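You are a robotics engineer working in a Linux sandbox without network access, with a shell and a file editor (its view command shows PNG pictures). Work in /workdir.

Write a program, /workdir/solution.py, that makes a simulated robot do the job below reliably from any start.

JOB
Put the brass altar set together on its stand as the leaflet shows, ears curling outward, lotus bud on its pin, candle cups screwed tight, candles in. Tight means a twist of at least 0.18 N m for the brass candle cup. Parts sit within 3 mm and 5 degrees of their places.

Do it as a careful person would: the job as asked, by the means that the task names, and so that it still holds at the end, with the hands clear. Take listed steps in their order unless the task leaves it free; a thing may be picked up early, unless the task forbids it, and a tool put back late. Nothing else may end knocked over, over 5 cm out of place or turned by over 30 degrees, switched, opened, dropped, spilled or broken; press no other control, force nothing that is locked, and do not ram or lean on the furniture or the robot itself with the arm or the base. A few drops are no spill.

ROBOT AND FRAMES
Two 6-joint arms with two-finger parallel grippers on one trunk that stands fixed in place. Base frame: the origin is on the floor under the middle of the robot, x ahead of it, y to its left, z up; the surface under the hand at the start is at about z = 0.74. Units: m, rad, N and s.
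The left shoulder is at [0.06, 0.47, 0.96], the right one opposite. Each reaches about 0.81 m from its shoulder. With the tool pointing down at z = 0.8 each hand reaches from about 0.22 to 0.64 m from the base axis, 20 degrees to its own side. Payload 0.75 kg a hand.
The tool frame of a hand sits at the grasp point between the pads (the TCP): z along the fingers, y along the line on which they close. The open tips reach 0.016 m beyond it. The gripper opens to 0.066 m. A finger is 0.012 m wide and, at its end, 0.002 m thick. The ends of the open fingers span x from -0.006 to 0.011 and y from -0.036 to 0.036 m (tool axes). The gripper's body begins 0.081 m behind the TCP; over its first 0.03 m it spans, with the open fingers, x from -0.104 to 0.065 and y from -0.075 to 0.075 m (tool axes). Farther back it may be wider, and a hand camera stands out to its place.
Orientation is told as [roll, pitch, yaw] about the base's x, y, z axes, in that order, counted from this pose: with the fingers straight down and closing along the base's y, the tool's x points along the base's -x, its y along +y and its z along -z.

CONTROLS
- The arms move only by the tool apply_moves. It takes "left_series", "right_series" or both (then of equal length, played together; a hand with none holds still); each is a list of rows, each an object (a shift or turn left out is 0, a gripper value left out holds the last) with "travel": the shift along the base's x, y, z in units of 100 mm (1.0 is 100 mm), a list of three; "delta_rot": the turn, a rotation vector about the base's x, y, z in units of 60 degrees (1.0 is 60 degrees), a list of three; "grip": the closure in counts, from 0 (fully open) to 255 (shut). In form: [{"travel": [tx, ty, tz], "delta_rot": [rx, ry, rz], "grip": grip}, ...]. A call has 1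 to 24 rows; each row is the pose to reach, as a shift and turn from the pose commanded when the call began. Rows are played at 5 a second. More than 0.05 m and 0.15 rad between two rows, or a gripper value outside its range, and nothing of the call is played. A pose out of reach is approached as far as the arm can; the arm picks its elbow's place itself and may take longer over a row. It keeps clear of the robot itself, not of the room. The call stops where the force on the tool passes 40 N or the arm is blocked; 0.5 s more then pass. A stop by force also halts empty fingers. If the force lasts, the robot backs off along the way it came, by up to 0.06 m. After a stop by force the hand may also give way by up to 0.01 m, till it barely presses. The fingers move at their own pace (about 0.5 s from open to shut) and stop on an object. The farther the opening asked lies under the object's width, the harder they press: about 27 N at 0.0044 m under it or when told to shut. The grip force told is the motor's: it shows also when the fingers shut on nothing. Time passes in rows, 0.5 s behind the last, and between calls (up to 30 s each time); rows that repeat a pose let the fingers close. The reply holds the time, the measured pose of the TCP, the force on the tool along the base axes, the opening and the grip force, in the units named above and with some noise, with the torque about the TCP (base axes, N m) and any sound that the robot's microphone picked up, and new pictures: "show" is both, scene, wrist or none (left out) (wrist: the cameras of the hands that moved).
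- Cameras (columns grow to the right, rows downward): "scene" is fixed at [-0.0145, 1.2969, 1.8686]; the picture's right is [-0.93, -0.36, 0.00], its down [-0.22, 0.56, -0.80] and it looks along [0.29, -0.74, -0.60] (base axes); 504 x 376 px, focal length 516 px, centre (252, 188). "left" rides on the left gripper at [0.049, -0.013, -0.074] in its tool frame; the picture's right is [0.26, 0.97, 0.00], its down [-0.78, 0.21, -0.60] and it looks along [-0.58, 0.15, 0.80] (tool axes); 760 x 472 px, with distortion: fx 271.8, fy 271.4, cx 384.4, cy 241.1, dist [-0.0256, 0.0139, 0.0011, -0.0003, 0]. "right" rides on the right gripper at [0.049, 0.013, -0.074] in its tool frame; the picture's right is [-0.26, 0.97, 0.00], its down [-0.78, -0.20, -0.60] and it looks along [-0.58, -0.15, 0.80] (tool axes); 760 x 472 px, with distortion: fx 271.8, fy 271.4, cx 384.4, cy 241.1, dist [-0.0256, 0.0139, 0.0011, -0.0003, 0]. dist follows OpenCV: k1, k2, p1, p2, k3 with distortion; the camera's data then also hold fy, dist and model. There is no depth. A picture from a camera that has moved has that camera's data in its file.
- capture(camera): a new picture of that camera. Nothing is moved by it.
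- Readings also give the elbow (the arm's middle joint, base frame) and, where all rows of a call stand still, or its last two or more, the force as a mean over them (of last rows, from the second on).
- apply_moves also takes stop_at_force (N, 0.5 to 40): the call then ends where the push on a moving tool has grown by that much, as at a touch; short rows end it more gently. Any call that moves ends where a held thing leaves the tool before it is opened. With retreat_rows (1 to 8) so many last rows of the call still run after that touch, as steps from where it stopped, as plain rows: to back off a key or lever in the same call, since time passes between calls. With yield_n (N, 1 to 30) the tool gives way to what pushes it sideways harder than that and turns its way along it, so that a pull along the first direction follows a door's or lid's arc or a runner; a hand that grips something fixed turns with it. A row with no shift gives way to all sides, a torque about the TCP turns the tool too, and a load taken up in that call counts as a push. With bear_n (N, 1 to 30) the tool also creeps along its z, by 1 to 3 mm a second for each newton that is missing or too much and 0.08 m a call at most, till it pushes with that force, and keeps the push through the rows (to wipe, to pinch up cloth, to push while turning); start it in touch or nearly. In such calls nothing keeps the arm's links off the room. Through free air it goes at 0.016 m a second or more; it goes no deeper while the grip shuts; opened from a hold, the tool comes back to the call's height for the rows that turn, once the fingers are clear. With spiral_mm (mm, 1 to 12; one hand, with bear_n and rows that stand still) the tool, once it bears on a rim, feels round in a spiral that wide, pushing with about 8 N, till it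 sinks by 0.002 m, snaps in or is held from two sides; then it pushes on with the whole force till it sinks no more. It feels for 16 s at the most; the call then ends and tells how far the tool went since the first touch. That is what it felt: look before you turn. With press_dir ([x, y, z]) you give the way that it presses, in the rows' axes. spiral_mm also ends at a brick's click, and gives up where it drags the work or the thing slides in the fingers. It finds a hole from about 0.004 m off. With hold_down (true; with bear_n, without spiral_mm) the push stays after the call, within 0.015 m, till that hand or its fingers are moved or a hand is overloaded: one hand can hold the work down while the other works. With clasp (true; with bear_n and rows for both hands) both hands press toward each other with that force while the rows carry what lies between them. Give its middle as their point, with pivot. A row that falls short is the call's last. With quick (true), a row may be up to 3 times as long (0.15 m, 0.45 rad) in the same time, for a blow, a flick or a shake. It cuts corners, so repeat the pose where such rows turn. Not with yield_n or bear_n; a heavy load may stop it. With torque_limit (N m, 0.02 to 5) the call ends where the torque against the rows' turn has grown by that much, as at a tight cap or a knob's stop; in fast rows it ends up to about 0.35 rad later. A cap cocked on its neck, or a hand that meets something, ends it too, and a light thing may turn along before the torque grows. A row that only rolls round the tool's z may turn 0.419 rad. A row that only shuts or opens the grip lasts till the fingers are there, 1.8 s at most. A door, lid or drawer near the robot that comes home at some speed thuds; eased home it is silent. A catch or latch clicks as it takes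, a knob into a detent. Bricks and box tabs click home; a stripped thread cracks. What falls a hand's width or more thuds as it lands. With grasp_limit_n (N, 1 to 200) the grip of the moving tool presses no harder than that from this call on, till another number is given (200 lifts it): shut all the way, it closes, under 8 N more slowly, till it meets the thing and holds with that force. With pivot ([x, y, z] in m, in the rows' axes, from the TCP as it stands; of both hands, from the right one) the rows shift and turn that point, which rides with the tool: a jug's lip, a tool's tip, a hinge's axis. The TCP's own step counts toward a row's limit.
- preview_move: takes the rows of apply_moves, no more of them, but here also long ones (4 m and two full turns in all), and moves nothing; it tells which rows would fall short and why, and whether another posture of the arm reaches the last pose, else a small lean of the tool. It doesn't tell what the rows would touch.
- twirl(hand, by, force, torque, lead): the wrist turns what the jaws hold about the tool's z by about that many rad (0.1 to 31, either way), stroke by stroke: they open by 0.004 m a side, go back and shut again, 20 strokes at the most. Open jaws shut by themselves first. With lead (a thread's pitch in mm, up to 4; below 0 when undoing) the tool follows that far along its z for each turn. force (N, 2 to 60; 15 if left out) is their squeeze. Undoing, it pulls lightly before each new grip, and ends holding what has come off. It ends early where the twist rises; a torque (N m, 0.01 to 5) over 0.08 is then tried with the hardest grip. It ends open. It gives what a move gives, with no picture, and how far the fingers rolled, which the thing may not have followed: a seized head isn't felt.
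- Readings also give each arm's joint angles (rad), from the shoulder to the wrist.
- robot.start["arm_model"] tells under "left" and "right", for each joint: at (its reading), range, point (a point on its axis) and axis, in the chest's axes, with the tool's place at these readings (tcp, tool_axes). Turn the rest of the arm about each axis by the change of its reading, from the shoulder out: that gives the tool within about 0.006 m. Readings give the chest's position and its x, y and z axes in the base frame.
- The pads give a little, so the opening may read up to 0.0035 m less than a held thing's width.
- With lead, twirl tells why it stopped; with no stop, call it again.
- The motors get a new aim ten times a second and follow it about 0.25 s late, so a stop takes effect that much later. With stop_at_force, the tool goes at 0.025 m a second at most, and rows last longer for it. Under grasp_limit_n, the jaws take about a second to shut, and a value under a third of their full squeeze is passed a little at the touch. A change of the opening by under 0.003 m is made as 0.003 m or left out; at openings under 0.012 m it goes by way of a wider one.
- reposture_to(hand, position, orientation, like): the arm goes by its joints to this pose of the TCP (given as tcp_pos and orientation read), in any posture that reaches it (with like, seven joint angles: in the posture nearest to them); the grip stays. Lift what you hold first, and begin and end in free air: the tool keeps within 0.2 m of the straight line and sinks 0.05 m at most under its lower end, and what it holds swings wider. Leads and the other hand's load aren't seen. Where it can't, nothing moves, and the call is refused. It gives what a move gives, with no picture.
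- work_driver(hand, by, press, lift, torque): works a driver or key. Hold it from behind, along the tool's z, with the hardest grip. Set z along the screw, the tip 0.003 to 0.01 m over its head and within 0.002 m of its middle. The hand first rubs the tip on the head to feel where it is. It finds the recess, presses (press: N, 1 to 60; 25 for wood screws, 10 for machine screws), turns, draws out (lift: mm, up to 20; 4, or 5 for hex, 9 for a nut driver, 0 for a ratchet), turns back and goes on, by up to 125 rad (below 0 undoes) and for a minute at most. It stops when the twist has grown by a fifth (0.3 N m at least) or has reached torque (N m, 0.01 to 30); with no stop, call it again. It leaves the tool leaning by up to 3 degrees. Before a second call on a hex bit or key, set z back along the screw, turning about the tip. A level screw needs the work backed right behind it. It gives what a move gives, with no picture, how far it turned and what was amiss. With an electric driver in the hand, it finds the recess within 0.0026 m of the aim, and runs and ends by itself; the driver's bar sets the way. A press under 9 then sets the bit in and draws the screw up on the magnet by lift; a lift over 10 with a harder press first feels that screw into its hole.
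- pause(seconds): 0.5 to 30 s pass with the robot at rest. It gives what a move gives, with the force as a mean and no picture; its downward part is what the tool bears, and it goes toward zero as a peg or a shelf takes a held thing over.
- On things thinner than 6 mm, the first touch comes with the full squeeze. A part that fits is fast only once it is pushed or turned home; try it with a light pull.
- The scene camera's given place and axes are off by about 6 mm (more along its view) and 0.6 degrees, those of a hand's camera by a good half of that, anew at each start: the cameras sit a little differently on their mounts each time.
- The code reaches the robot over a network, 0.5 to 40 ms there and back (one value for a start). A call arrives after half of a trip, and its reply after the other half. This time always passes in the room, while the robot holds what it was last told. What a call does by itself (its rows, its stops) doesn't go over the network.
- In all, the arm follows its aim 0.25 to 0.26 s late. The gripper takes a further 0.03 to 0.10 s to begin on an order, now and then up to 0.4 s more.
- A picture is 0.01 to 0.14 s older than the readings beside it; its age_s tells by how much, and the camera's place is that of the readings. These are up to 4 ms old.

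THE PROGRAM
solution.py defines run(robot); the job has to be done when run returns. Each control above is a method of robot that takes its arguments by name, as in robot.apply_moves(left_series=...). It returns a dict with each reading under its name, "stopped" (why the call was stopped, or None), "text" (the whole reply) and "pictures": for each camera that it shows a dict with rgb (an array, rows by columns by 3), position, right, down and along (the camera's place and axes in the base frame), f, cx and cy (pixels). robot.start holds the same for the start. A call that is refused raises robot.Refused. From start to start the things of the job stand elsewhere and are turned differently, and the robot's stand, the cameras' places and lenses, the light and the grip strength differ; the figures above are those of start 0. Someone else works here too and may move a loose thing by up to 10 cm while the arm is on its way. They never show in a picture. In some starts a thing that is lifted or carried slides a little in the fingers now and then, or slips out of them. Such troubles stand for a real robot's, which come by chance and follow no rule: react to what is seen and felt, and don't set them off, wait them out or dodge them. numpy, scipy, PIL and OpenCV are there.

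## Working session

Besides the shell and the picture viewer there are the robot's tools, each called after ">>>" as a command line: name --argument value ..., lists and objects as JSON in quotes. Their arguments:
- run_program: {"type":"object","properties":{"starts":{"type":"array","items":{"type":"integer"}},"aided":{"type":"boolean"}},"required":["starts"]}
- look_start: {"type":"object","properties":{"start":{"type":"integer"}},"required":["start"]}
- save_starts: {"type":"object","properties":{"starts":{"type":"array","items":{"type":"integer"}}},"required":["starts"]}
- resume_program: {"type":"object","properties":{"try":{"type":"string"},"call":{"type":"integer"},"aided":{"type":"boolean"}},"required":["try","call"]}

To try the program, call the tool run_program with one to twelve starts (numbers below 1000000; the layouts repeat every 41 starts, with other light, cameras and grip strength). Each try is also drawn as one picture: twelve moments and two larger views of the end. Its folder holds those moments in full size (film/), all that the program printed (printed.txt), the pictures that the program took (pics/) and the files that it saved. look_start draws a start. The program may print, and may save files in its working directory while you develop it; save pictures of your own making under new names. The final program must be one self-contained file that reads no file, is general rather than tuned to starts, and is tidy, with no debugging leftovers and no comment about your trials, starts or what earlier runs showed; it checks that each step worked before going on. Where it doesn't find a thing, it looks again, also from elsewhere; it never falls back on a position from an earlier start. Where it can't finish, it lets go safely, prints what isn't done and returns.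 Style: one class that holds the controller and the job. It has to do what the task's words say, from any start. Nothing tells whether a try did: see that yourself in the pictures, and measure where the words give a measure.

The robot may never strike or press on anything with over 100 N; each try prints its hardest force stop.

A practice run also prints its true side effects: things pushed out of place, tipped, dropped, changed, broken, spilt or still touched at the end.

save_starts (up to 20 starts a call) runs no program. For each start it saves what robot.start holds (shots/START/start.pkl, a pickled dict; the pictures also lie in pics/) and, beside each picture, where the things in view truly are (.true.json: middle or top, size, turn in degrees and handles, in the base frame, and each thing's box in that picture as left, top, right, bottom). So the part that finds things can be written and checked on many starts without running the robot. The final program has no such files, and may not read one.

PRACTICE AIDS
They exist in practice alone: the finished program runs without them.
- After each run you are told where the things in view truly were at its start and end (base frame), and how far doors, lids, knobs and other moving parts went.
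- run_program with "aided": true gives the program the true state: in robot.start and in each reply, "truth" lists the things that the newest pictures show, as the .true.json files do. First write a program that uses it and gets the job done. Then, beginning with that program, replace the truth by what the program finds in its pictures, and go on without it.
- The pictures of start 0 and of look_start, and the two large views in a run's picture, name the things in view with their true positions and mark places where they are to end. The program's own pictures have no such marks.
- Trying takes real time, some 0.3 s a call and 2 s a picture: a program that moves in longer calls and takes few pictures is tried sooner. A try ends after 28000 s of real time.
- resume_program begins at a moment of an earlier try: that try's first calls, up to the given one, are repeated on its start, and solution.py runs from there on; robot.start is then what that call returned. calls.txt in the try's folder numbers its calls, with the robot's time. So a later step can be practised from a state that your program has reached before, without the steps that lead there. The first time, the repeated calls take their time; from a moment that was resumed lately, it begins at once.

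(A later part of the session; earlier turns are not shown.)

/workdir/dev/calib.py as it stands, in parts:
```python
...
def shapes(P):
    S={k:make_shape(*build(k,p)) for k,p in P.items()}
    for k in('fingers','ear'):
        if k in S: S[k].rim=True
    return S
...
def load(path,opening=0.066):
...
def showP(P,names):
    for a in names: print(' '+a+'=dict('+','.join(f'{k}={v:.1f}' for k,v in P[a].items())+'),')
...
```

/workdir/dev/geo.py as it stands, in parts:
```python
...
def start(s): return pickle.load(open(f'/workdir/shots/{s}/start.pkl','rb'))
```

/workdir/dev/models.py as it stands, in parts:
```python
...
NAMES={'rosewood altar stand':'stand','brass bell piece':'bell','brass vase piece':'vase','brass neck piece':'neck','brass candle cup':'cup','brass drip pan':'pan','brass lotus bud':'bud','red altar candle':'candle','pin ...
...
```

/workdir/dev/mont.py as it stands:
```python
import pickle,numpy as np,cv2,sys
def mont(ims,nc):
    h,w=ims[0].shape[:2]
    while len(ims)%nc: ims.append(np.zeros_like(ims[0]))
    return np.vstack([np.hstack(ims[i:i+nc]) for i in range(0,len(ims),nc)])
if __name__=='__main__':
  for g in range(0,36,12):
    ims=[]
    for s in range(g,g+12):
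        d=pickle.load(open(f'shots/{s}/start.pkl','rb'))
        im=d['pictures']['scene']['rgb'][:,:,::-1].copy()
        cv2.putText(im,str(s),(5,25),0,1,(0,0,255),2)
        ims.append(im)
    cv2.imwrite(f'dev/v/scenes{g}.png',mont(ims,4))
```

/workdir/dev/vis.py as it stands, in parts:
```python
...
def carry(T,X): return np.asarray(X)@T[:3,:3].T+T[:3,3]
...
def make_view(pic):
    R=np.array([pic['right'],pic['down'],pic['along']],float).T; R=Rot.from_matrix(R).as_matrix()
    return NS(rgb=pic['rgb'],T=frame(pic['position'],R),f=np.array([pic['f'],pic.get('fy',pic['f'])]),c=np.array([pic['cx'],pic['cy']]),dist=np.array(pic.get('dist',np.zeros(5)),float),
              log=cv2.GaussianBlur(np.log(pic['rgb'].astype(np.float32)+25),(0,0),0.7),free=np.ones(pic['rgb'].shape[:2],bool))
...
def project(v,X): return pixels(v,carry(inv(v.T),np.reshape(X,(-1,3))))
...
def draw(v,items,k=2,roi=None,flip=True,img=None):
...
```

```bash
cd /workdir && cat dev/vis.py dev/models.py
```

```text
import numpy as np, cv2
from types import SimpleNamespace as NS
from scipy.spatial import ConvexHull
from scipy.spatial.transform import Rotation as Rot

def frame(p=(0,0,0),R=np.eye(3)):
    T=np.eye(4); T[:3,:3]=R; T[:3,3]=p; return T
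def turn(v): return Rot.from_rotvec(v).as_matrix()
def upright(x,y,z,yaw=0.): return frame((x,y,z),turn([0,0,yaw]))
def carry(T,X): return np.asarray(X)@T[:3,:3].T+T[:3,3]
inv=np.linalg.inv
def ring(r,z,x=0,y=0,n=28):
    a=np.arange(n)*2*np.pi/n
    return np.c_[x+r*np.cos(a),y+r*np.sin(a),np.full(n,float(z))]
def lathe(prof,x=0,y=0,n=28): return np.vstack([ring(r,z,x,y,n) for r,z in prof])
def rect(a,b,z,x=0,y=0): return np.array([[x-a,y-b,z],[x+a,y-b,z],[x+a,y+b,z],[x-a,y+b,z]],float)
def block(lv,x=0,y=0): return np.vstack([rect(a,b,z,x,y) for a,b,z in lv])

def make_shape(solids,marks=()):
    V=[];planes=[];first=[];E=[];N1=[];N2=[];own=[];k=0
    for h,S in enumerate(solids):
        S=np.asarray(S,float)/1000; H=ConvexHull(S)
        first.append(sum(map(len,planes))); planes.append(H.equations[np.unique(H.equations.round(5),axis=0,return_index=True)[1]])
        i,c=np.nonzero(H.neighbors>np.arange(len(H.neighbors))[:,None]); j=H.neighbors[i,c]
        a,b=H.equations[i,:3],H.equations[j,:3]; ok=(a*b).sum(1)<0.9999
        E.append(np.c_[H.simplices[i,(c+1)%3],H.simplices[i,(c+2)%3]][ok]+k); N1.append(a[ok]); N2.append(b[ok]); own.append(np.full(ok.sum(),h))
        V.append(S); k+=len(S)
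    for M in marks:
        M=np.asarray(M,float)/1000; n=len(M); up=np.cross(M[1]-M[0],M[2]-M[1]); up/=np.linalg.norm(up)
        E.append(np.c_[np.arange(n),(np.arange(n)+1)%n]+k); N1.append(np.tile(up,(n,1))); N2.append(N1[-1]); own.append(np.full(n,-1)); V.append(M); k+=n
    s=NS(V=np.vstack(V),parts=V[:len(solids)],planes=np.vstack(planes),first=np.array(first),E=np.vstack(E),N1=np.vstack(N1),N2=np.vstack(N2),own=np.concatenate(own))
    s.sharp=((s.N1*s.N2).sum(1)<0.82)|(s.own<0)
    s.mid=(s.V.min(0)+s.V.max(0))/2; s.radius=np.linalg.norm(s.V-s.mid,axis=1).max()
    return s
def hidden(shape,X,eye):
    f0=X@shape.planes[:,:3].T+shape.planes[:,3]; f1=shape.planes[:,:3]@eye+shape.planes[:,3]
    with np.errstate(divide='ignore',invalid='ignore'): t=f0/(f0-f1)
    a=np.maximum.reduceat(np.where(f0>0,np.where(f1>0,2,t),0),shape.first,axis=1)
    b=np.minimum.reduceat(np.where((f0<=0)&(f1>0),t,1),shape.first,axis=1)
    return (a<b).any(1)
def make_view(pic):
    R=np.array([pic['right'],pic['down'],pic['along']],float).T; R=Rot.from_matrix(R).as_matrix()
    return NS(rgb=pic['rgb'],T=frame(pic['position'],R),f=np.array([pic['f'],pic.get('fy',pic['f'])]),c=np.array([pic['cx'],pic['cy']]),dist=np.array(pic.get('dist',np.zeros(5)),float),
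              log=cv2.GaussianBlur(np.log(pic['rgb'].astype(np.float32)+25),(0,0),0.7),free=np.ones(pic['rgb'].shape[:2],bool))
def pixels(v,C):
    x,y=(C[:,:2]/np.maximum(C[:,2:],1e-3)).T; k1,k2,p1,p2,_=v.dist; r=x*x+y*y; q=np.minimum(r,4); g=1+k1*q+k2*q*q
    return np.c_[x*g+2*p1*x*y*q/(r+1e-12)+p2*(q+2*x*x*q/(r+1e-12)),y*g+p1*(q+2*y*y*q/(r+1e-12))+2*p2*x*y*q/(r+1e-12)]*v.f+v.c
def project(v,X): return pixels(v,carry(inv(v.T),np.reshape(X,(-1,3))))
def rays(v,uv):
    K=np.array([[v.f[0],0,v.c[0]],[0,v.f[1],v.c[1]],[0,0,1]])
    n=cv2.undistortPoints(np.reshape(uv,(-1,1,2)).astype(float),K,v.dist)[:,0]
    return np.c_[n,np.ones(len(n))]@v.T[:3,:3].T
def on_level(v,uv,z):
    d=rays(v,uv); return v.T[:3,3]+d*((z-v.T[2,3])/d[:,2])[:,None]
def outline(v,shape,T,others=(),gap=3.):
    M=inv(v.T)@T; eye=inv(M)[:3,3]
    A,B=shape.V[shape.E[:,0]],shape.V[shape.E[:,1]]
    a,b=((eye-A)*shape.N1).sum(1)>0,((eye-A)*shape.N2).sum(1)>0
    e=np.nonzero((a!=b)|(a&b&shape.sharp))[0]
    w=(A[e]+B[e])/2-eye; d=np.maximum(np.linalg.norm(w,axis=1),0.03)
    L=np.linalg.norm(np.cross(B[e]-A[e],w),axis=1)/d**2*v.f[0]/gap; cum=np.cumsum(L)
    s=np.arange(0.5,cum[-1] if len(e) else 0); i=np.searchsorted(cum,s); t=1-(cum[i]-s)/L[i]; e=e[i]
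    X=A[e]+t[:,None]*(B[e]-A[e]); C=carry(M,X); uv=pixels(v,C); h,wd=v.free.shape
    ok=(C[:,2]>0.01)&(uv[:,0]>3)&(uv[:,0]<wd-4)&(uv[:,1]>3)&(uv[:,1]<h-4)
    ok[ok]=v.free[uv[ok,1].round().astype(int),uv[ok,0].round().astype(int)]
    out=shape.N1[e]+shape.N2[e]; out/=np.linalg.norm(out,axis=1)[:,None]+1e-9; Y=X+2e-4*out
    ok[ok]=~hidden(shape,Y[ok],eye)
    if getattr(shape,'rim',False):
        side=np.cross(B[e]-A[e],X-eye); side*=(np.sign((side*out).sum(1))/(np.linalg.norm(side,axis=1)+1e-12))[:,None]
        ok&=a[e]!=b[e]; ok[ok]=~hidden(shape,(eye+3*(X+3e-4*side-eye))[ok],eye)
    for S,U in others:
        K=inv(U)@T; Z=carry(K,Y); o=carry(K,eye); r=Z-o; 
        tt=np.clip(((S.mid-o)*r).sum(1)/(r*r).sum(1),0,1); m=ok&(np.linalg.norm(o+tt[:,None]*r-S.mid,axis=1)<S.radius)
        if m.any(): ok[m]=~hidden(S,Z[m],o)
    e,t,X,uv,out=e[ok],t[ok],X[ok],uv[ok],out[ok]
    D=B[e]-A[e]; tan=pixels(v,carry(M,X+D/np.linalg.norm(D,axis=1)[:,None]*1e-4))-uv
    n=np.c_[tan[:,1],-tan[:,0]]; n/=np.linalg.norm(n,axis=1)[:,None]+1e-12
    n*=np.where(((pixels(v,carry(M,X+1e-4*out))-uv)*n).sum(1)<0,-1,1)[:,None]
    return NS(X=X,uv=uv,n=n,e=e,t=t,limb=a[e]!=b[e],own=shape.own[e])
def sample(img,P): return cv2.remap(img,P[...,0].astype(np.float32),P[...,1].astype(np.float32),cv2.INTER_LINEAR,borderMode=cv2.BORDER_REPLICATE)
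def edge_profile(v,o,reach):
    s=np.arange(-reach,reach+.01,0.5); P=o.uv[:,None]+s[None,:,None]*o.n[:,None]
    tan=np.c_[-o.n[:,1],o.n[:,0]][:,None]; n=o.n[:,None]
    g=sum(sample(v.log,P+0.7*n+k*tan)-sample(v.log,P-0.7*n+k*tan) for k in(-1,0,1))/3
    m=g.mean(2,keepdims=True); g=np.sqrt(m[...,0]**2+3*((g-m)**2).sum(2))
    g*=sample(v.free.astype(np.float32),P)>0.99
    return s,g
def pull(s,g,at,sigma):
    """peak of the profile most likely to be the edge expected at `at`"""
    peak=np.zeros_like(g,bool); peak[:,1:-1]=(g[:,1:-1]>=g[:,:-2])&(g[:,1:-1]>g[:,2:])&(g[:,:-2]>0)&(g[:,2:]>0)
    d=np.zeros_like(g); d[:,1:-1]=np.clip(0.5*(g[:,:-2]-g[:,2:])/np.minimum(g[:,:-2]-2*g[:,1:-1]+g[:,2:],-1e-6),-.5,.5)*0.5
    off=s+d-at[:,None]; w=peak*(g*g/(g*g+0.15**2))**2*np.exp(-0.5*(off/sigma)**2); tot=w.sum(1)
    return (w*off).sum(1)/(tot+1e-9),tot/(tot+0.25)
def pix_jac(v,Xw,n):
    Rc=v.T[:3,:3]; C=(Xw-v.T[:3,3])@Rc; a=n*v.f/C[:,2:]
    return np.c_[a,-(a*C[:,:2]).sum(1)/C[:,2]]@Rc.T
def nudge(T,d,about):
    R=turn(d[3:]); return frame(R@(T[:3,3]-about)+about+d[:3],R@T[:3,:3])
def silhouette(v,shape,T,img=None,val=1):
    if img is None: img=np.zeros(v.free.shape,np.uint8)
    M=inv(v.T)@T
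    for P in shape.parts:
        C=carry(M,P)
        if C[:,2].min()<0.004:
            F,K=C[C[:,2]>=0.004],C[C[:,2]<0.004]
            if not len(F): continue
            t=(F[:,None,2:]-0.004)/(F[:,None,2:]-K[None,:,2:]); C=np.vstack([F,(F[:,None]+t*(K[None]-F[:,None])).reshape(-1,3)])
        N=C[:,:2]/C[:,2:]; H=N[cv2.convexHull(N.astype(np.float32),returnPoints=False)[:,0]]
        H=(H[:,None]+np.linspace(0,1,8,endpoint=False)[:,None]*(np.roll(H,-1,0)-H)[:,None]).reshape(-1,2)
        cv2.fillPoly(img,[(np.clip(pixels(v,np.c_[H,np.ones(len(H))]),-2e4,2e4)*16).round().astype(np.int32)],val,shift=4)
    return img
def draw(v,items,k=2,roi=None,flip=True,img=None):
    x0,y0,w,h=roi or (0,0,*v.rgb.shape[1::-1])
    M=np.array([[k,0,-k*x0+(k-1)/2],[0,k,-k*y0+(k-1)/2]],float)
    im=cv2.warpAffine(np.ascontiguousarray((v.rgb if img is None else img)[:,:,::-1]),M,(int(w*k),int(h*k)),flags=cv2.INTER_CUBIC)
    for i,(S,T) in enumerate(items):
        o=outline(v,S,T,items[:i]+items[i+1:],gap=4/k)
        for p in ((o.uv-[x0,y0])*k+(k-1)/2): cv2.circle(im,tuple((p*16).round().astype(int)),12,(255,0,255),-1,cv2.LINE_AA,4)
    return np.ascontiguousarray(im[::-1,::-1]) if flip else im
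from vis import *
P0=dict(
 stand=dict(a=185,b=65,z0=4,z1=20,rod=130,fr=32,fr2=26,fz0=22,fz=28,rr=3,top=161,pa=47,pb=38,pz=23,qa=42,qb=33,qz=31,ha=27,hb=16,hr=5.3),
 bell=dict(r0=23,z0=8,r1=17,z1=18,r2=8,z2=26,r3=10,z3=27,h=30,hole=3.4),
 vase=dict(r0=11.5,z0=2.5,r1=8,z1=6,r2=14,z2=14,r3=17,z3=22,z4=28,r5=13,z5=35,r6=8,z6=39,r7=11,z7=43,h=45,hole=3.4),
 neck=dict(r0=10,z0=3,r1=7,z1=5,r2=12,z2=9,z3=16,r4=7,z4=20,r5=10,z5=21.5,h=24,hole=3.4),
 cup=dict(r0=10,z0=4,r1=12,z1=6,z2=29,r3=14.5,z3=32.5,h=34,hole=7.2),
 pan=dict(r0=10,r1=29,z1=7,z2=15,ri=27,zf=8,rh=9,h=15,hole=3.4),
 bud=dict(r0=9,z0=2,r1=7,z1=4,r2=12,z2=10,r3=13.5,z3=17,r4=11,z4=25,r5=6,z5=32,h=37),
 candle=dict(r=6.5,z1=53,r2=2.5,z2=58,h=63),
 holder=dict(a=100,b=22,h=20,s0=38,s1=82,sa=4,sb=7,c0=-38,c1=-82),
)
def build(name,p):
    p=NS(**p)
    if name=='stand':
        S=[block([(p.a,p.b,p.z0),(p.a,p.b,p.z1)]),block([(p.pa,p.pb,p.z1),(p.pa,p.pb,p.pz)]),block([(p.qa,p.qb,p.pz),(p.qa,p.qb,p.qz)])]
        for x in(-p.rod,p.rod): S+=[lathe([(p.fr,p.z1),(p.fr,p.fz0),(p.fr2,p.fz)],x),lathe([(p.rr,p.fz),(p.rr,p.top)],x,n=16)]
        return S,[ring(p.hr,p.qz,i*p.ha,j*p.hb,16) for i in(-1,1) for j in(-1,1)]
    if name=='bell': return [lathe([(p.r0,0),(p.r0,p.z0),(p.r1,p.z1),(p.r2,p.z2)]),lathe([(p.r2-.5,p.z2-.5),(p.r3,p.z3),(p.r3,p.h)])],[ring(p.hole,p.h,n=16)]
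    if name=='vase': return [lathe([(p.r0,0),(p.r0,p.z0),(p.r1,p.z1)]),lathe([(p.r1,p.z1),(p.r2,p.z2),(p.r3,p.z3),(p.r3,p.z4),(p.r5,p.z5),(p.r6,p.z6)]),lathe([(p.r6,p.z6),(p.r7,p.z7),(p.r7,p.h)])],[ring(p.hole,p.h,n=16)]
    if name=='neck': return [lathe([(p.r0,0),(p.r0,p.z0),(p.r1,p.z1)]),lathe([(p.r1,p.z1),(p.r2,p.z2),(p.r2,p.z3),(p.r4,p.z4)]),lathe([(p.r4,p.z4),(p.r5,p.z5),(p.r5,p.h)])],[ring(p.hole,p.h,n=16)]
    if name=='cup': return [lathe([(p.r0,0),(p.r0,p.z1)]),lathe([(p.r0,p.z0),(p.r1,p.z1),(p.r1,p.z2)]),lathe([(p.r1,p.z2),(p.r3,p.z3),(p.r3,p.h)])],[ring(p.hole,p.h,n=20)]
    if name=='pan': return [lathe([(p.r0,0),(p.r1,p.z1),(p.r1,p.z2)],n=40)],[ring(p.ri,p.z2,n=40),ring(p.rh,max(p.h,p.z2-.1)),ring(p.hole,max(p.h,p.z2-.1),n=16)]
    if name=='bud': return [lathe([(p.r0,0),(p.r0,p.z0),(p.r1,p.z1)]),lathe([(p.r1,p.z1),(p.r2,p.z2),(p.r3,p.z3),(p.r4,p.z4),(p.r5,p.z5),(.5,p.h)])],[]
    if name=='candle': return [lathe([(p.r,0),(p.r,p.z1),(p.r2,p.z2)],n=20)],[]
    if name=='holder': return [block([(p.a,p.b,0),(p.a,p.b,p.h)])],[rect(p.sa,p.sb,p.h,x) for x in(p.s0,p.s1)]
NAMES={'rosewood altar stand':'stand','brass bell piece':'bell','brass vase piece':'vase','brass neck piece':'neck','brass candle cup':'cup','brass drip pan':'pan','brass lotus bud':'bud','red altar candle':'candle','pine holder':'holder','brass censer pot':'pot','brass censer lid':'lid','brass censer ear':'ear'}
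def truth_things(L):
    seen=[]
    for l in L:
        for t in l['truth'] or []:
            if t['name'] in NAMES and not any(u['name']==t['name'] and np.linalg.norm(np.subtract(u['centre'],t['centre']))<0.01 for u in seen): seen.append(t)
    return seen
PF=dict(s=0.11,y0=0,zt=17,xa=0,xb=9,tt=1.5,xp=3,zp=1,xw=-17,zw=-50,xf=-22.5,xk=21,zk=-35,xwk=14,zwk=-35,tk=17,tf=17,zfk=-32,tb=20,xr=25.5,zr=-47,xr2=24.5,zr2=-42,xr3=24,zr3=-52,zs=-53.5,xs=19.5,xs2=-20)
def finger_solids(p):
    p=NS(**p)
    def pt(x,z,t=0): return [x,p.y0+p.s*(p.zt-z)+t,z]
    def lerp(z,z0,x0,z1,x1): return x0+(x1-x0)*(z-z0)/(z1-z0)
    def slab(pts): return np.array([pt(x,z) for x,z,t in pts]+[pt(x,z,t) for x,z,t in pts])
    far=slab([(p.xa,p.zt,p.tt),(p.xp,p.zp,lerp(p.zp,p.zt,p.tt,p.zfk,p.tf)),(lerp(p.zfk,p.zp,p.xp,p.zw,p.xw),p.zfk,p.tf),(p.xw,p.zw,p.tb),(p.xf,p.zw,p.tb)])
    near=slab([(p.xa,p.zt,p.tt),(p.xb,p.zt,p.tt),(p.xk,p.zk,p.tk),(p.xwk,p.zwk,p.tk)])
    heel=slab([(p.xk,p.zk,p.tk),(p.xwk,p.zwk,p.tk),(p.xr2,p.zr2,p.tb),(p.xr,p.zr,p.tb),(p.xr3,p.zr3,p.tb),(p.xs,p.zs,p.tb)])
    root=slab([(p.xf,p.zw,p.tb),(p.xs,p.zw,p.tb),(p.xs,-81,p.tb),(p.xs2,-81,p.tb)])
    return [far,near,heel,root]
PN=dict(
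 pot=dict(h=74,a=40,b=26,ia=35,ib=21,wa=39,wb=25,zr=71,z1=44,z0=26,la=38,lb=26,ba=35,bb=22,sa=57,sb=10,sz0=44,sz=62,hx0=44,hx1=53,hy=7.5,lx=28,ly=16,lr0=4,lr1=7),
 lid=dict(h=50,a=40,b=27,c=4,z0=5,z1=8,a2=30,b2=19,z2=20,a3=14,b3=11,z3=28,kr=10.5,kz=39,pr=3,pz=47,ua=34,ub=20),
 ear=dict(w=8,tw=6.8,tx=3.8,tl=11.5,tl2=14,tc=1,s0=5.3,ox1=-3.5,oz1=12,ix1=7,iz1=12,ox2=3.5,oz2=24,ix2=13,iz2=23,ox3=12.5,oz3=32,ix3=19.5,iz3=29,ox4=22.5,oz4=38,ix4=24.5,iz4=33.5,kx=26.5,kz=39.5,kr=4.8))
def octo(a,b,c,z): return np.array([[i*x,j*y,z] for x,y in((a,b-c),(a-c,b)) for i in(-1,1) for j in(-1,1)],float)
def prism(pts,w): return np.array([[x,y,z] for x,z in pts for y in(-w,w)],float)
_b=build
def build(name,q):
    p=NS(**q)
    if name=='fingers':
        S=finger_solids(q); return [(s+[0,33,0])*[1,m,1] for m in(1,-1) for s in S],[]
    if name=='stand':
        S=[np.vstack([octo(p.a-d,p.b-d,1.5,z) for d,z in((0.9,p.z0),(0,p.z0+2),(0,p.z1-3),(0.4,p.z1-1.5),(1.5,p.z1-.4),(3,p.z1))]),block([(p.pa,p.pb,p.z1),(p.pa,p.pb,p.pz)]),block([(p.qa,p.qb,p.pz),(p.qa,p.qb,p.qz)])]
        for x in(-p.rod,p.rod): S+=[lathe([(p.fr,p.z1),(p.fr,p.fz0),(p.fr2,p.fz)],x,n=40),lathe([(p.rr,p.fz),(p.rr,p.top)],x,n=16)]
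        return S,[ring(p.hr,p.qz,i*p.ha,j*p.hb,16) for i in(-1,1) for j in(-1,1)]
    if name=='pot':
        S=[block([(p.a,p.b,p.zr),(p.a,p.b,p.h)]),block([(p.wa,p.wb,p.z1),(p.wa,p.wb,p.zr)]),np.vstack([octo(p.ba,p.bb,4,p.z0),octo(p.la,p.lb,4,p.z0+10),octo(p.la,p.lb,4,p.z1)])]
        S+=[block([((p.sa-38)/2,p.sb,p.sz0),((p.sa-38)/2,p.sb,p.sz)],i*(p.sa+38)/2) for i in(-1,1)]
        S+=[lathe([(p.lr0,0),(p.lr1,p.z0)],i*p.lx,j*p.ly,12) for i in(-1,1) for j in(-1,1)]
        return S,[rect(p.ia,p.ib,p.h)]+[rect((p.hx1-p.hx0)/2,p.hy,p.sz,i*(p.hx0+p.hx1)/2) for i in(-1,1)]
    if name=='lid':
        return [block([(p.ua,p.ub,0),(p.ua,p.ub,p.z0)]),np.vstack([octo(p.a,p.b,p.c,p.z0),octo(p.a,p.b,p.c,p.z1),octo(p.a2,p.b2,2,p.z2),octo(p.a3,p.b3,2,p.z3)]),lathe([(p.kr,p.z3-2),(p.kr,p.kz)]),lathe([(p.pr,p.kz),(p.pr,p.pz),(p.pr/2,p.h)],n=12)],[]
    if name=='ear':
        o=[(-p.s0,0),(p.ox1,p.oz1),(p.ox2,p.oz2),(p.ox3,p.oz3),(p.ox4,p.oz4)]; i=[(p.s0,0),(p.ix1,p.iz1),(p.ix2,p.iz2),(p.ix3,p.iz3),(p.ix4,p.iz4)]
        S=[block([(p.tx-p.tc,p.tw-p.tc,-p.tl2),(p.tx,p.tw,-p.tl),(p.tx,p.tw,0)])]+[prism(o[k:k+2]+i[k:k+2],p.w) for k in range(4)]
        return S+[prism(ring(p.kr,0,p.kx,p.kz,16)[:,:2],p.w)],[]
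    return _b(name,q)
```

```bash
cd /workdir/dev && cat calib.py t8.py t7.py t3.py show.py
```

```text
from models import *
import pickle,sys,json,os,itertools
from mont import mont
R0=np.diag([-1.,1,-1])
def tool(st,h): return frame(st[h+'_tcp_pos'],Rot.from_euler('xyz',st[h+'_orientation']).as_matrix()@R0)
def shapes(P):
    S={k:make_shape(*build(k,p)) for k,p in P.items()}
    for k in('fingers','ear'):
        if k in S: S[k].rim=True
    return S
def teal(v):
    l=v.log; return np.clip(((l[...,2]-l[...,0])+0.15)/0.3,0,1)
def load(path,opening=0.066):
    L=pickle.load(open(path,'rb')); views=[]
    for i,l in enumerate(L):
        if l['cam']=='scene' or abs(l['last'][l['cam']+'_opening']-opening)>0.002: continue
        v=make_view(l['pic']); v.i=i; v.h=l['cam']; v.tool=tool(l['last'],v.h); v.T0=v.T.copy(); v.st=l['last']; v.tag=l['tag']; views.append(v)
    for h in('left','right'):
        vs=[v for v in views if v.h==h]
        if not vs: continue
        m=np.percentile([v.rgb[...,1] for v in vs],75,axis=0)<105
        m=cv2.dilate(cv2.morphologyEx(m.astype(np.uint8),cv2.MORPH_OPEN,np.ones((3,3))),np.ones((9,9)))
        for v in vs: v.free=m==0
    return L,views
def coarse(v,items):
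    t=cv2.GaussianBlur(teal(v),(0,0),1.5); t[~v.free]=0.5
    for rng,st,off in((7,1.0,4),(1.5,0.5,2)):
        X=[];N=[]
        for i,(S,T) in enumerate(items):
            o=outline(v,S,T,items[:i]+items[i+1:],gap=6); X.append(carry(T,o.X[o.limb])); N.append(o.n[o.limb])
        X=np.vstack(X);N=np.vstack(N); best=(-1e9,None)
        if len(X)<10: return
        g=np.radians(np.arange(-rng,rng+.01,st))
        for r in itertools.product(g,g,g):
            T=nudge(v.T,np.r_[0,0,0,r],v.tool[:3,3]); uv=pixels(v,carry(inv(T),X))
            s=(sample(t,(uv+off*N)[None])-sample(t,(uv-off*N)[None])).sum()
            if s>best[0]: best=(s,T)
        v.T=best[1]
def fit(views,things,P,free,sigmas,fixobj=False,psig=3.):
    keys=[(n,k) for n in free for k in P[n]]; nv=len(views); no=len(things); n=6*nv+6*no+len(keys)
    Pin={a:dict(b) for a,b in P.items()}
    for sg in sigmas:
        SH=shapes(P); dV={}
        for a,k in keys:
            q=dict(P[a]); q[k]+=0.01; s,m=build(a,q); dV[a,k]=(np.vstack(list(s)+list(m))/1000-SH[a].V)/0.01
        items=[(SH[t.kind],t.T) for t in things]; obs=[]
        for a,v in enumerate(views):
            for b,t in enumerate(things):
                if np.linalg.norm(t.T[:3,3]-v.T[:3,3])>0.45: continue
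                o=outline(v,*items[b],items[:b]+items[b+1:],gap=2.5)
                if len(o.X)<6: continue
                s,g=edge_profile(v,o,np.ceil(3*sg)); Xw=carry(t.T,o.X); J=pix_jac(v,Xw,o.n); S=SH[t.kind]
                cols=list(range(6*a,6*a+6))+list(range(6*nv+6*b,6*nv+6*b+6)); Jl=[-J,-np.cross(Xw-v.tool[:3,3],J),J,np.cross(Xw-t.T[:3,3],J)]
                for c,key in enumerate(keys):
                    if key[0]==t.kind:
                        d=dV[key]; d=d[S.E[o.e,0]]*(1-o.t[:,None])+d[S.E[o.e,1]]*o.t[:,None]
                        Jl.append(((d@t.T[:3,:3].T)*J).sum(1)[:,None]); cols.append(6*nv+6*no+c)
                obs.append((s,g,np.hstack(Jl),np.array(cols),a))
        x=np.zeros(n); w0=np.zeros(n); m0=np.zeros(n)
        for a,v in enumerate(views):
            w0[6*a:6*a+6]=getattr(v,'w',[1/.006]*3+[1/.08]*3); D=v.T@inv(v.T0)
            m0[6*a:6*a+6]=-np.r_[carry(D,v.tool[:3,3])-v.tool[:3,3],Rot.from_matrix(D[:3,:3]).as_rotvec()]
        for b,t in enumerate(things):
            i=6*nv+6*b; w0[i:i+6]=t.w; m0[i:i+6]=np.r_[t.T0[:3,3]-t.T[:3,3],Rot.from_matrix(t.T0[:3,:3]@t.T[:3,:3].T).as_rotvec()]
        for c,(a,k) in enumerate(keys): i=6*nv+6*no+c; w0[i]=100 if k in FIX.get(a,()) else 1/psig*3; m0[i]=Pin[a][k]-P[a][k]
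        for it in range(4):
            H=np.diag(w0**2); r=w0**2*(m0-x); q=np.zeros((nv,2))
            for s,g,J,c,a in obs:
                d,w=pull(s,g,J@x[c],sg); q[a]+=[(w*(abs(d)<1)).sum(),len(w)]; w=w/(sg*sg*2)
                H[np.ix_(c,c)]+=J.T@(J*w[:,None]); r[c]+=J.T@(w*d)
            x+=np.linalg.solve(H,r)
        for a,v in enumerate(views): v.T=nudge(v.T,x[6*a:6*a+6],v.tool[:3,3]); v.q=q[a]
        for b,t in enumerate(things): t.T=nudge(t.T,x[6*nv+6*b:6*nv+6*b+6],t.T[:3,3])
        for c,(a,k) in enumerate(keys): P[a][k]+=x[6*nv+6*no+c]
        print(sg,(q[:,0].sum()/q[:,1].sum()).round(3),end='; ',flush=True)
    print()
FIX=dict(stand=('a','b','top'),bell=('h',),vase=('h',),neck=('h',),cup=('h',),pan=(),bud=('h',),candle=('h',),holder=('a','h'),pot=('h',),lid=('h',))
def things_of(L,P):
    out=[]
    for t in truth_things(L):
        k=NAMES[t['name']]
        if k in P and k!='ear':
            T=upright(*t['centre'][:2],t['foot_top_z'][0],np.radians(t['yaw'])); out.append(NS(kind=k,T=T,T0=T.copy(),w=np.array([1/.0002]*2+[1/.0001]+[1/.0005]*2+[1/.003])))
    return out
def errs(v):
    D=v.T@inv(v.T0); return (carry(D,v.tool[:3,3])-v.tool[:3,3])*1000,np.degrees(Rot.from_matrix(D[:3,:3]).as_rotvec())
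def showP(P,names):
    for a in names: print(' '+a+'=dict('+','.join(f'{k}={v:.1f}' for k,v in P[a].items())+'),')
if __name__=='__main__':
    L,views=load('../runs/005_start0/log.pkl'); P=P0
    P['stand'].update(rod=135,fr=33,pa=50,qa=45); P['holder'].update(s0=12,s1=68)
    things=things_of(L,P); SH={k:make_shape(*build(k,p)) for k,p in P.items()}
    for v in views: coarse(v,[(SH[t.kind],t.T) for t in things])
    fit(views,things,P,[],[5,4]); fit(views,things,P,['stand','holder'],[5,4,4,3,3]); fit(views,things,P,list(P),[3,2,2,1.5,1.5,1,1])
    showP(P,P)
    for v in views: p,r=errs(v); print(v.i,v.h[0],v.tag,v.q.round(),p.round(1),r.round(1),'tool',(r@v.tool[:3,:3]).round(1),np.round(v.st[v.h+'_joint angles'],2)[[0,1,3,4,5,6]])
    pickle.dump((views,things,P),open('cal0.pkl','wb'))
from calib import *
from scipy.optimize import least_squares
np.set_printoptions(suppress=True,linewidth=170)
AM=pickle.load(open('../shots/0/start.pkl','rb'))['arm_model']
J=[0,1,3,4,5,6]
def fk(h,q):
    m=AM[h]; T=frame((0,0,.96)); pts=[];axs=[]
    for i,j in enumerate(J):
        p=np.array(m['point'][j]); a=np.array(m['axis'][j]);a/=np.linalg.norm(a); pts.append(carry(T,p)); axs.append(T[:3,:3]@a)
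        R=turn(a*(q[i]-m['at'][j])); T=T@frame(p-R@p,R)
    return T@frame(m['tcp'],Rot.from_matrix(np.array(m['tool_axes']).T).as_matrix()),np.array(pts),np.array(axs)
def gtor(h,q):
    T,p,a=fk(h,q); c=[(p[1]+p[2])/2,p[3],carry(T,[-0.01,0,-.11])]; ms=[.8,.9,.8]; dep=[1,2,5]
    return np.array([sum(m*9.81*np.cross(x-p[i],[0,0,-1])@a[i] for x,m,d in zip(c,ms,dep) if d>=i) for i in range(6)])
def pred(v,x,mode):
    h=v.h; dq=x[:6]+(x[12:18]*v.g if 'k' in mode else 0)+(x[18:24]*np.tanh(v.g/0.03) if 'b' in mode else 0)
    Tt=fk(h,v.qq+dq)[0]@inv(v.F)@v.tool
    if 'o' in mode: Tt=nudge(Tt,x[24:30],np.array([.06,.47 if h=='left' else -.47,.96]))
    return Tt@inv(v.tool)@v.T0@frame(x[6:9],turn(x[9:12]))
def armfit(vs,mode):
    for v in vs: v.qq=np.array(v.st[v.h+'_joint angles'])[J]; v.g=gtor(v.h,v.qq); v.F=fk(v.h,v.qq)[0]
    def res(x,full=False):
        out=[]
        for v in vs:
            C=pred(v,x,mode); out.append(np.r_[(v.T[:3,3]-C[:3,3])*1000,np.degrees(Rot.from_matrix(v.T[:3,:3]@C[:3,:3].T).as_rotvec())*3])
        if full: return np.array(out)/[1,1,1,3,3,3]
        return np.r_[np.ravel(out),x[:6]/.1,x[6:9]/.004,x[9:12]/.006,x[12:24]/.05,x[24:]/.02]
    x=least_squares(res,np.zeros(30),loss='cauchy').x; r=res(x,True)
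    print(vs[0].h,mode,'dq',np.degrees(x[:6]).round(2),'cam',(x[6:9]*1000).round(1),np.degrees(x[9:12]).round(2),'k',np.degrees(x[12:18]).round(2),'b',np.degrees(x[18:24]).round(2),'base',(x[24:27]*1000).round(1),np.degrees(x[27:]).round(2),'\n   rms',r.std(0).round(2),'med',np.median(abs(r),0).round(2))
    return x,r
if __name__=='__main__':
    L=pickle.load(open('../runs/005_start0/log.pkl','rb'))
    views,things,Pc=pickle.load(open('cal0.pkl','rb'))
    P={k:dict(v) for k,v in P0.items()}; P['stand']=Pc['stand']; P['stand'].update(rr=3,z0=6,z1=22,fz0=25,fz=32,fr=35,qz=36,pz=26); P['holder']=Pc['holder']; P.update(PN); P['candle'].update(z1=55,z2=60)
    things=things_of(L,P)
    w=np.array([1/.003]*2+[1/.0001]+[1/.0005]*2+[1/.03])
    T=upright(.5155,-.3045,.748,np.radians(-155))@frame(R=turn([np.pi/2,0,0])); things.append(NS(kind='ear',T=T,T0=T.copy(),w=w))
    T=upright(.391,-.379,.759,np.radians(-97))@frame([.068,0,0],turn([0,.05,0])); things.append(NS(kind='ear',T=T,T0=T.copy(),w=np.array([1/.002]*3+[1/.05]*3)))
    FIX['stand']+=('rr',); FIX['pan']=('r0','h'); FIX['ear']=('w',)
    for rep in range(3):
        for h in('left','right'):
            x,r=armfit([v for v in views if v.h==h and v.q[0]/v.q[1]>0.5],'o')
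            vs=[v for v in views if v.h==h]
            for v in vs: v.qq=np.array(v.st[v.h+'_joint angles'])[J]; v.g=gtor(v.h,v.qq); v.F=fk(v.h,v.qq)[0]; v.T=pred(v,x,'o')
        fit(views,things,P,[],[4,3]); fit(views,things,P,list(P),[2.5,2,2,1.5,1.5,1,1,1],psig=2)
    showP(P,P)
    for h in('left','right'):
        vs=[v for v in views if v.h==h and v.q[0]/v.q[1]>0.45]
        for mode in('','o','ok','okb'): x,r=armfit(vs,mode)
        for v,e in zip(vs,r): print('  ',v.i,v.q.round(),e.round(1)) if abs(e[:3]).max()>1.5 else 0
    pickle.dump((views,things,P),open('cal1.pkl','wb'))
from calib import *
np.set_printoptions(suppress=True,linewidth=150)
views=[]
for s in range(40):
    d=pickle.load(open(f'../shots/{s}/start.pkl','rb'))
    for h in('left','right'):
        v=make_view(d['pictures'][h]); v.T=inv(tool(d,h))@v.T; v.T0=v.T.copy(); v.tool=frame(v.T[:3,3]); v.w=[1/.003]*3+[1/.006]*3; v.i=len(views); v.h=h; views.append(v)
P=dict(fingers=dict(PF)); S=shapes(P)['fingers']
g=np.arange(-10,10.1,2)/1000
for v in views:
    dark=cv2.GaussianBlur(np.clip((v.log[...,1]-np.log(70+25))/.5,-1,1),(0,0),2)
    o=outline(v,S,np.eye(4),gap=8); best=(-1e9,)
    for d in itertools.product(g,g,g):
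        uv=pixels(v,carry(inv(v.T),o.X-d)); sc=(sample(dark,(uv+5*o.n)[None])-sample(dark,(uv-5*o.n)[None])).mean()
        if sc>best[0]: best=(sc,d)
    v.T=frame(v.T[:3,3]+best[1],v.T[:3,:3])
things=[NS(kind='fingers',T=np.eye(4),T0=np.eye(4),w=np.full(6,1e6))]
fit(views,things,P,['fingers'],[6,6,5,4,4,3,3,2,2,2,1.5,1.5,1,1],psig=6)
print({k:round(float(x),3) for k,x in P['fingers'].items()})
E=np.array([np.r_[(inv(v.T0)@v.T)[:3,3]*1000,np.degrees(Rot.from_matrix((inv(v.T0)@v.T)[:3,:3]).as_rotvec())] for v in views])
print(E[:2].round(2),'\n',E[::2].mean(0).round(2),E[1::2].mean(0).round(2),E.std(0).round(2),abs(E).max(0).round(2)); print(np.round([v.q[0]/v.q[1] for v in views],2))
S=shapes(P)['fingers']
cv2.imwrite('v/a.png',mont([draw(views[i],[(S,np.eye(4))],1.3,(0,110,760,362)) for i in(0,1,4,25)],2))
pickle.dump(P,open('fing.pkl','wb'))
from calib import *
views,things,P=pickle.load(open(sys.argv[1],'rb'))
SH={k:make_shape(*build(k,p)) for k,p in P.items()}; items=[(SH[t.kind],t.T) for t in things]
V={v.i:v for v in views}; spec=eval(sys.argv[2]); w,h,k,nc=eval(sys.argv[3])
ims=[]
for i,x,y in spec:
    im=draw(V[i],items,k,(759-x-w//2,471-y-h//2,w,h)); cv2.putText(im,str(i),(5,25),0,.8,(0,255,255),2); ims.append(im)
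cv2.imwrite('v/a.png',mont(ims,nc))
import pickle,cv2,numpy as np,sys
from mont import mont
L=pickle.load(open(sys.argv[1],'rb'))
idx=eval(sys.argv[2]); nc=int(sys.argv[3]) if len(sys.argv)>3 else 3
ims=[]
for i in idx:
    l=L[i]; im=np.zeros((472,760,3),np.uint8); a=l['pic']['rgb'][:,:,::-1]
    if l['cam']!='scene': a=a[::-1,::-1]
    im[:a.shape[0],:a.shape[1]]=a
    cv2.putText(im,f"{i} {l['tag']}",(5,25),0,0.8,(0,255,255),2); ims.append(im)
cv2.imwrite('/workdir/dev/v/a.png',mont(ims,nc))
print(len(L))
```

View /workdir/start0/pics/000_scene.png

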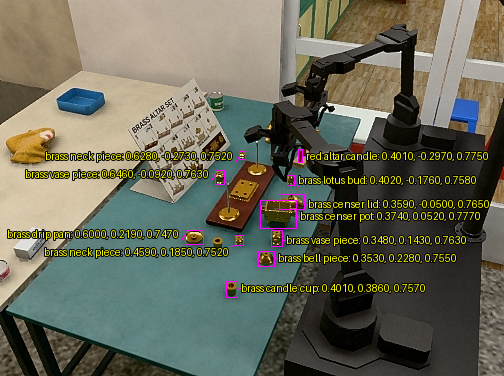

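```bash
cd /workdir && ls runs/005_start0 runs/005_start0/* | head -60; cat runs/005_start0/printed.txt | head; ls shots/0 shots/0/pics
```

```text
runs/005_start0/calls.txt
runs/005_start0/film.png
runs/005_start0/log.pkl
runs/005_start0/printed.txt
runs/005_start0/solution.py

runs/005_start0:
calls.txt
film
film.png
log.pkl
pics
printed.txt
solution.py

runs/005_start0/film:
00_0s.png
01_12s.png
02_24s.png
03_40s.png
04_52s.png
05_64s.png
06_75s.png
07_88s.png
08_99s.png
09_118s.png
10_133s.png
11_136s.png

runs/005_start0/pics:
000_left.json
000_left.png
000_right.json
000_right.png
000_scene.json
000_scene.png
006_left.json
006_left.png
008_left.json
008_left.png
010_left.json
010_left.png
015_left.json
015_left.png
017_left.json
017_left.png
019_left.json
019_left.png
024_left.json
024_left.png
027_left.json
027_left.png
029_left.json
029_left.png
034_left.json
034_left.png
036_left.json
036_left.png
039_left.json
039_left.png
["left hand out of reach, approached as far as the arm can: row 1 (row 1: the arm can't take that pose from this posture; short by 0.002 m and 0.052 rad)"]
["left hand out of reach, approached as far as the arm can: row 1 (row 1: the arm can't take that pose from this posture; short by 0.031 m and 0.0 rad)"]
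["left hand out of reach, approached as far as the arm can: row 1 (row 1: the arm can't take that pose from this posture; short by 0.033 m and 0.122 rad)"]
["right hand out of reach, approached as far as the arm can: row 3 (row 3: the arm can't take that pose from this posture; short by 0.004 m and 0.087 rad)"]
["right hand out of reach, approached as far as the arm can: row 3 (row 3: the arm can't take that pose from this posture; short by 0.003 m and 0.07 rad)"]
TOO FAR [ 0.646 -0.092  0.945] 0.6015986538218174
TOO FAR [ 0.646 -0.092  0.945] 0.6015986538218174
shots/0:
pics
start.pkl

shots/0/pics:
000_left.json
000_left.png
000_left.true.json
000_right.json
000_right.png
000_right.true.json
000_scene.json
000_scene.png
000_scene.true.json
```

```bash
cd /workdir/dev && python3 - <<'E'
from calib import *
views,things,P=pickle.load(open('cal1.pkl','rb'))
showP(P,P)
SH=shapes(P); items=[(SH[t.kind],t.T) for t in things]
ims=[]
for kind in('pot','lid','ear'):
    for t in things:
        if t.kind!=kind: continue
        c=carry(t.T,SH[kind].mid)
        vs=sorted(views,key=lambda v:np.linalg.norm(v.T[:3,3]-c)+ (0 if v.h=='right' else .03))
        n=0
        for v in vs:
            C=carry(inv(v.T),c)
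            if C[2]<0.03: continue
            uv=project(v,c)[0]
            if not(60<uv[0]<700 and 40<uv[1]<430) or not v.free[int(uv[1]),int(uv[0])]: continue
            r=int(SH[kind].radius/np.linalg.norm(C)*272*1.3)
            im=draw(v,items,400/(2*r),(uv[0]-r,uv[1]-r,2*r,2*r)); im=cv2.resize(im,(400,400)); cv2.putText(im,f'{v.i}{v.h[0]}',(5,25),0,.8,(0,255,255),2); ims.append(im); n+=1
            if n==(4 if kind!='ear' else 2): break
cv2.imwrite('v/a.png',mont(ims,4))
E
```

```text
 stand=dict(a=185.0,b=64.9,z0=8.4,z1=24.4,rod=135.3,fr=34.0,fr2=26.3,fz0=29.6,fz=36.0,rr=2.9,top=161.0,pa=51.0,pb=38.1,pz=28.4,qa=46.1,qb=32.1,qz=38.6,ha=28.1,hb=16.1,hr=5.7),
 bell=dict(r0=22.6,z0=9.0,r1=16.6,z1=17.7,r2=8.1,z2=26.1,r3=11.0,z3=26.6,h=30.0,hole=3.2),
 vase=dict(r0=11.5,z0=2.8,r1=9.2,z1=5.3,r2=14.5,z2=15.0,r3=16.2,z3=22.1,z4=28.7,r5=13.7,z5=33.4,r6=7.2,z6=38.3,r7=10.9,z7=44.9,h=45.0,hole=3.3),
 neck=dict(r0=10.0,z0=1.8,r1=7.1,z1=5.2,r2=11.7,z2=7.8,z3=15.5,r4=7.2,z4=19.0,r5=10.4,z5=21.0,h=24.0,hole=3.0),
 cup=dict(r0=10.2,z0=0.1,r1=11.6,z1=1.3,z2=32.7,r3=15.6,z3=33.9,h=34.0,hole=8.0),
 pan=dict(r0=10.0,r1=28.8,z1=7.4,z2=14.6,ri=26.7,zf=8.0,rh=9.3,h=15.0,hole=3.1),
 bud=dict(r0=10.4,z0=0.2,r1=7.5,z1=3.4,r2=12.0,z2=8.2,r3=12.9,z3=16.3,r4=11.1,z4=24.6,r5=5.5,z5=31.9,h=37.0),
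 candle=dict(r=6.5,z1=57.4,r2=3.0,z2=63.0,h=63.0),
 holder=dict(a=100.0,b=22.0,h=20.0,s0=12.4,s1=67.4,sa=4.1,sb=6.7,c0=-38.0,c1=-82.0),
 pot=dict(h=74.0,a=40.0,b=26.0,ia=36.1,ib=22.4,wa=40.0,wb=26.0,zr=74.1,z1=48.7,z0=25.8,la=40.3,lb=28.3,ba=37.0,bb=19.7,sa=57.1,sb=10.6,sz0=44.9,sz=61.8,hx0=44.0,hx1=52.9,hy=6.6,lx=28.1,ly=15.8,lr0=3.6,lr1=7.3),
 lid=dict(h=50.0,a=39.3,b=27.1,c=4.8,z0=6.5,z1=10.1,a2=33.1,b2=20.4,z2=20.2,a3=11.1,b3=11.3,z3=30.4,kr=10.7,kz=39.4,pr=3.0,pz=47.7,ua=34.4,ub=20.0),
 ear=dict(w=8.0,tw=6.2,tx=3.8,tl=11.7,tl2=14.5,tc=1.3,s0=5.3,ox1=-3.6,oz1=12.2,ix1=7.4,iz1=12.1,ox2=2.9,oz2=24.4,ix2=12.6,iz2=23.8,ox3=12.0,oz3=32.9,ix3=18.7,iz3=29.5,ox4=22.0,oz4=38.9,ix4=23.8,iz4=34.3,kx=25.9,kz=38.4,kr=4.8),
```

View /workdir/dev/v/a.png

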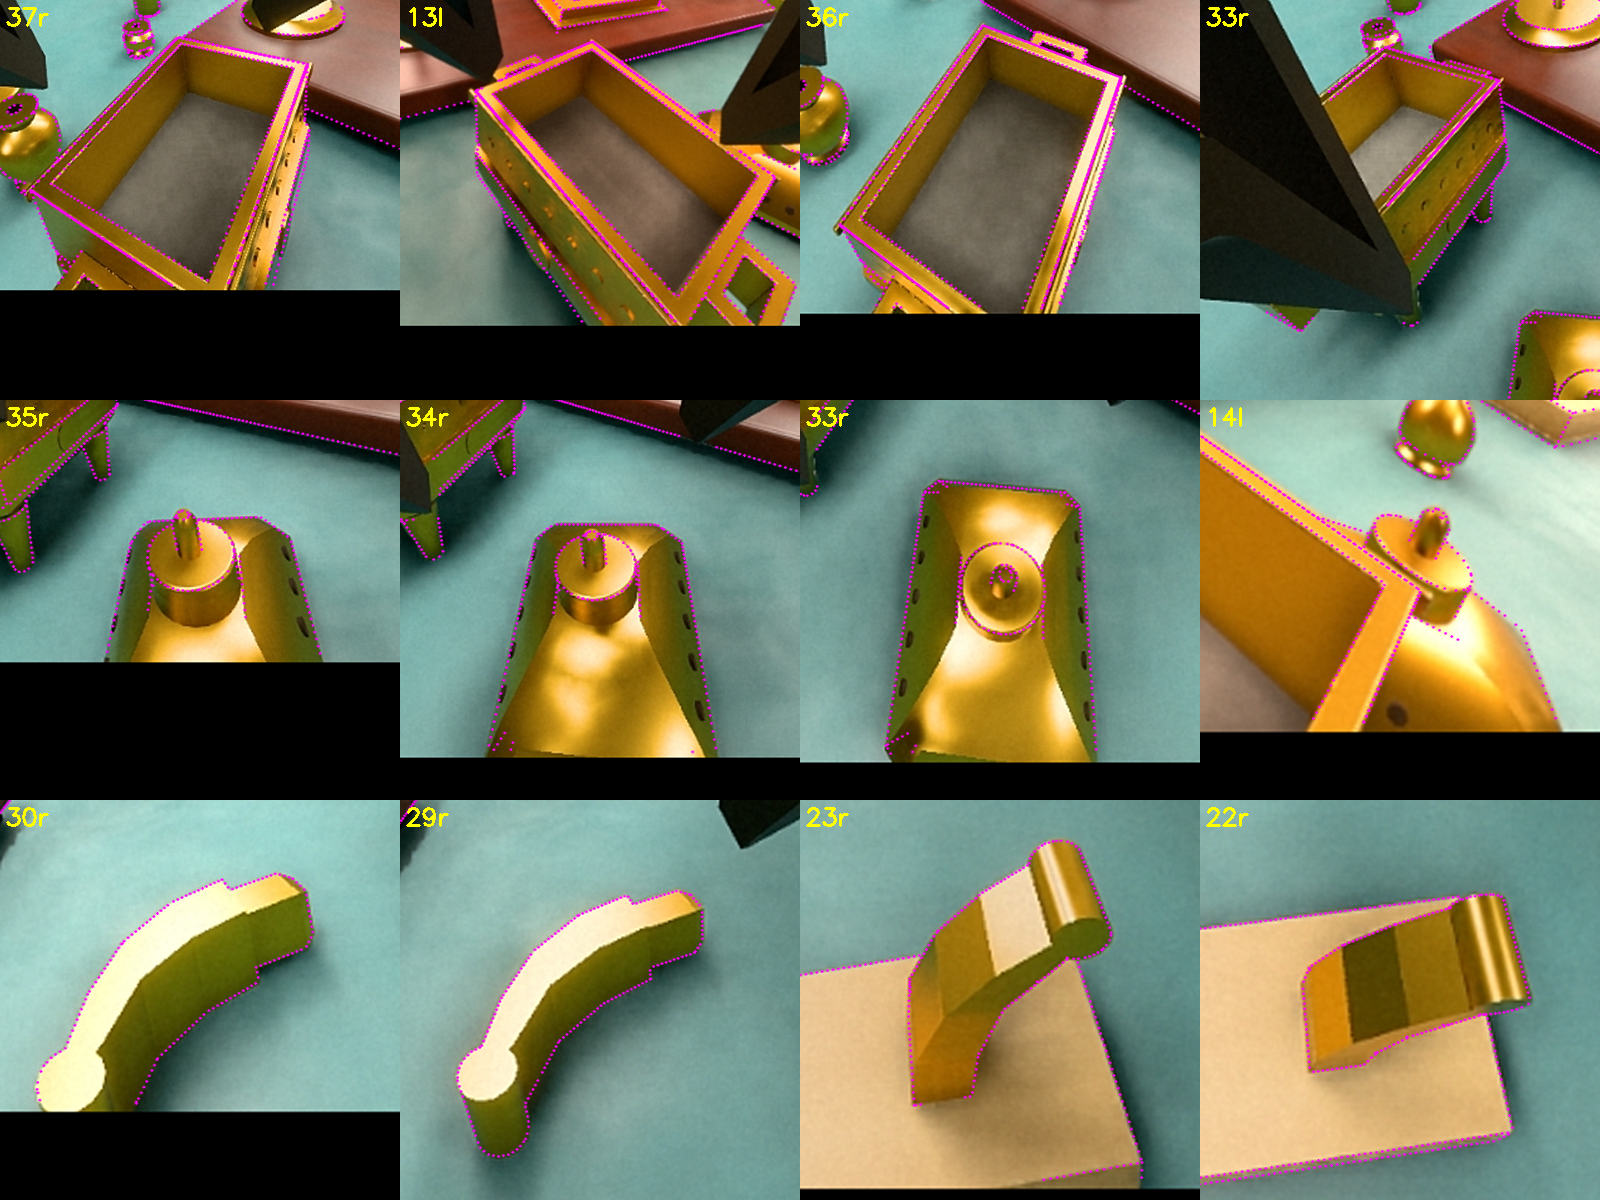

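```bash
cd /workdir/dev && cat > t9.py <<'E'
from calib import *
import glob
np.set_printoptions(suppress=True,linewidth=170)
xs=np.arange(0.1,0.95,0.004); ys=np.arange(-0.75,0.75,0.004)
G=np.stack(np.meshgrid(xs,ys,indexing='ij'),-1); ims=[]; out={}
for s in range(40):
    d=pickle.load(open(f'../shots/{s}/start.pkl','rb'))
    v=make_view(d['pictures']['scene'])
    uv=project(v,np.c_[G.reshape(-1,2),np.full(G[...,0].size,0.762)]).reshape(*G.shape)
    im=cv2.remap(v.rgb,uv[...,0].astype('f4'),uv[...,1].astype('f4'),cv2.INTER_LINEAR).astype('f4')
    r,g,b=im.transpose(2,0,1)+8
    red=((r/g>1.3)&(r/b>1.4)&(g/b<1.6)&(r>35)&(r<190))*1.0; tl=((b>r*1.15)&(g>r*1.15))*1.0
    best=(-1e9,)
    for yaw in np.arange(50,131,2):
        K=np.zeros((121,121),'f4'); 
        def box(a,b_): return np.round(cv2.boxPoints(((60,60),(b_/2,a/2),-yaw))*16).astype(int)
        cv2.fillPoly(K,[box(185,65)],1,shift=4); K2=np.zeros_like(K); cv2.fillPoly(K2,[box(205,85)],1,shift=4); K2-=K
        sc=cv2.filter2D((red-tl).astype('f4'),-1,K)+cv2.filter2D((tl*.5-red).astype('f4'),-1,K2)
        sc[xs>0.75]=-1e9; sc[:,abs(ys)>.35]=-1e9
        i,j=np.unravel_index(sc.argmax(),sc.shape)
        if sc[i,j]>best[0]: best=(sc[i,j],xs[i],ys[j],yaw)
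    T=[]
    for c in('scene','left','right'):
        j=json.load(open(f'../shots/{s}/pics/000_{c}.true.json')); T+=j if isinstance(j,list) else j['things']
    st=[t for t in T if 'stand' in t['name']]
    P=[t for t in T if t['name'] in NAMES]
    pot=[t for t in T if 'pot' in t['name'] and 'censer' in t['name']][:1]; lid=[t for t in T if 'censer lid' in t['name']][:1]
    print(s,np.round(best[1:],3),'truth',(st[0]['centre'][:2],st[0]['yaw']) if st else '', 'pot',[(t['centre'][:2],t['yaw']) for t in pot],'lid',[(t['centre'][:2],t['yaw']) for t in lid])
    o=np.ascontiguousarray(im.astype('u1')[::-1,::-1,::-1]); cv2.putText(o,str(s),(5,20),0,.6,(0,255,255),2); ims.append(o); out[s]=best[1:]
cv2.imwrite('v/a.png',mont(ims,5)); pickle.dump(out,open('stands.pkl','wb'))
E
python3 t9.py
```

```text
Traceback (most recent call last):
  File "/workdir/dev/t9.py", line 17, in <module>
    cv2.fillPoly(K,[box(185,65)],1,shift=4); K2=np.zeros_like(K); cv2.fillPoly(K2,[box(205,85)],1,shift=4); K2-=K
                    ~~~^^^^^^^^
  File "/workdir/dev/t9.py", line 16, in box
    def box(a,b_): return np.round(cv2.boxPoints(((60,60),(b_/2,a/2),-yaw))*16).astype(int)
                                   ~~~~~~~~~~~~~^^^^^^^^^^^^^^^^^^^^^^^^^^^
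cv2.error: OpenCV(4.12.0) :-1: error: (-5:Bad argument) in function 'boxPoints'
> Overload resolution failed:
>  - Argument ''box' angle' can not be safely parsed to 'float'
>  - Argument ''box' angle' can not be safely parsed to 'float'
```

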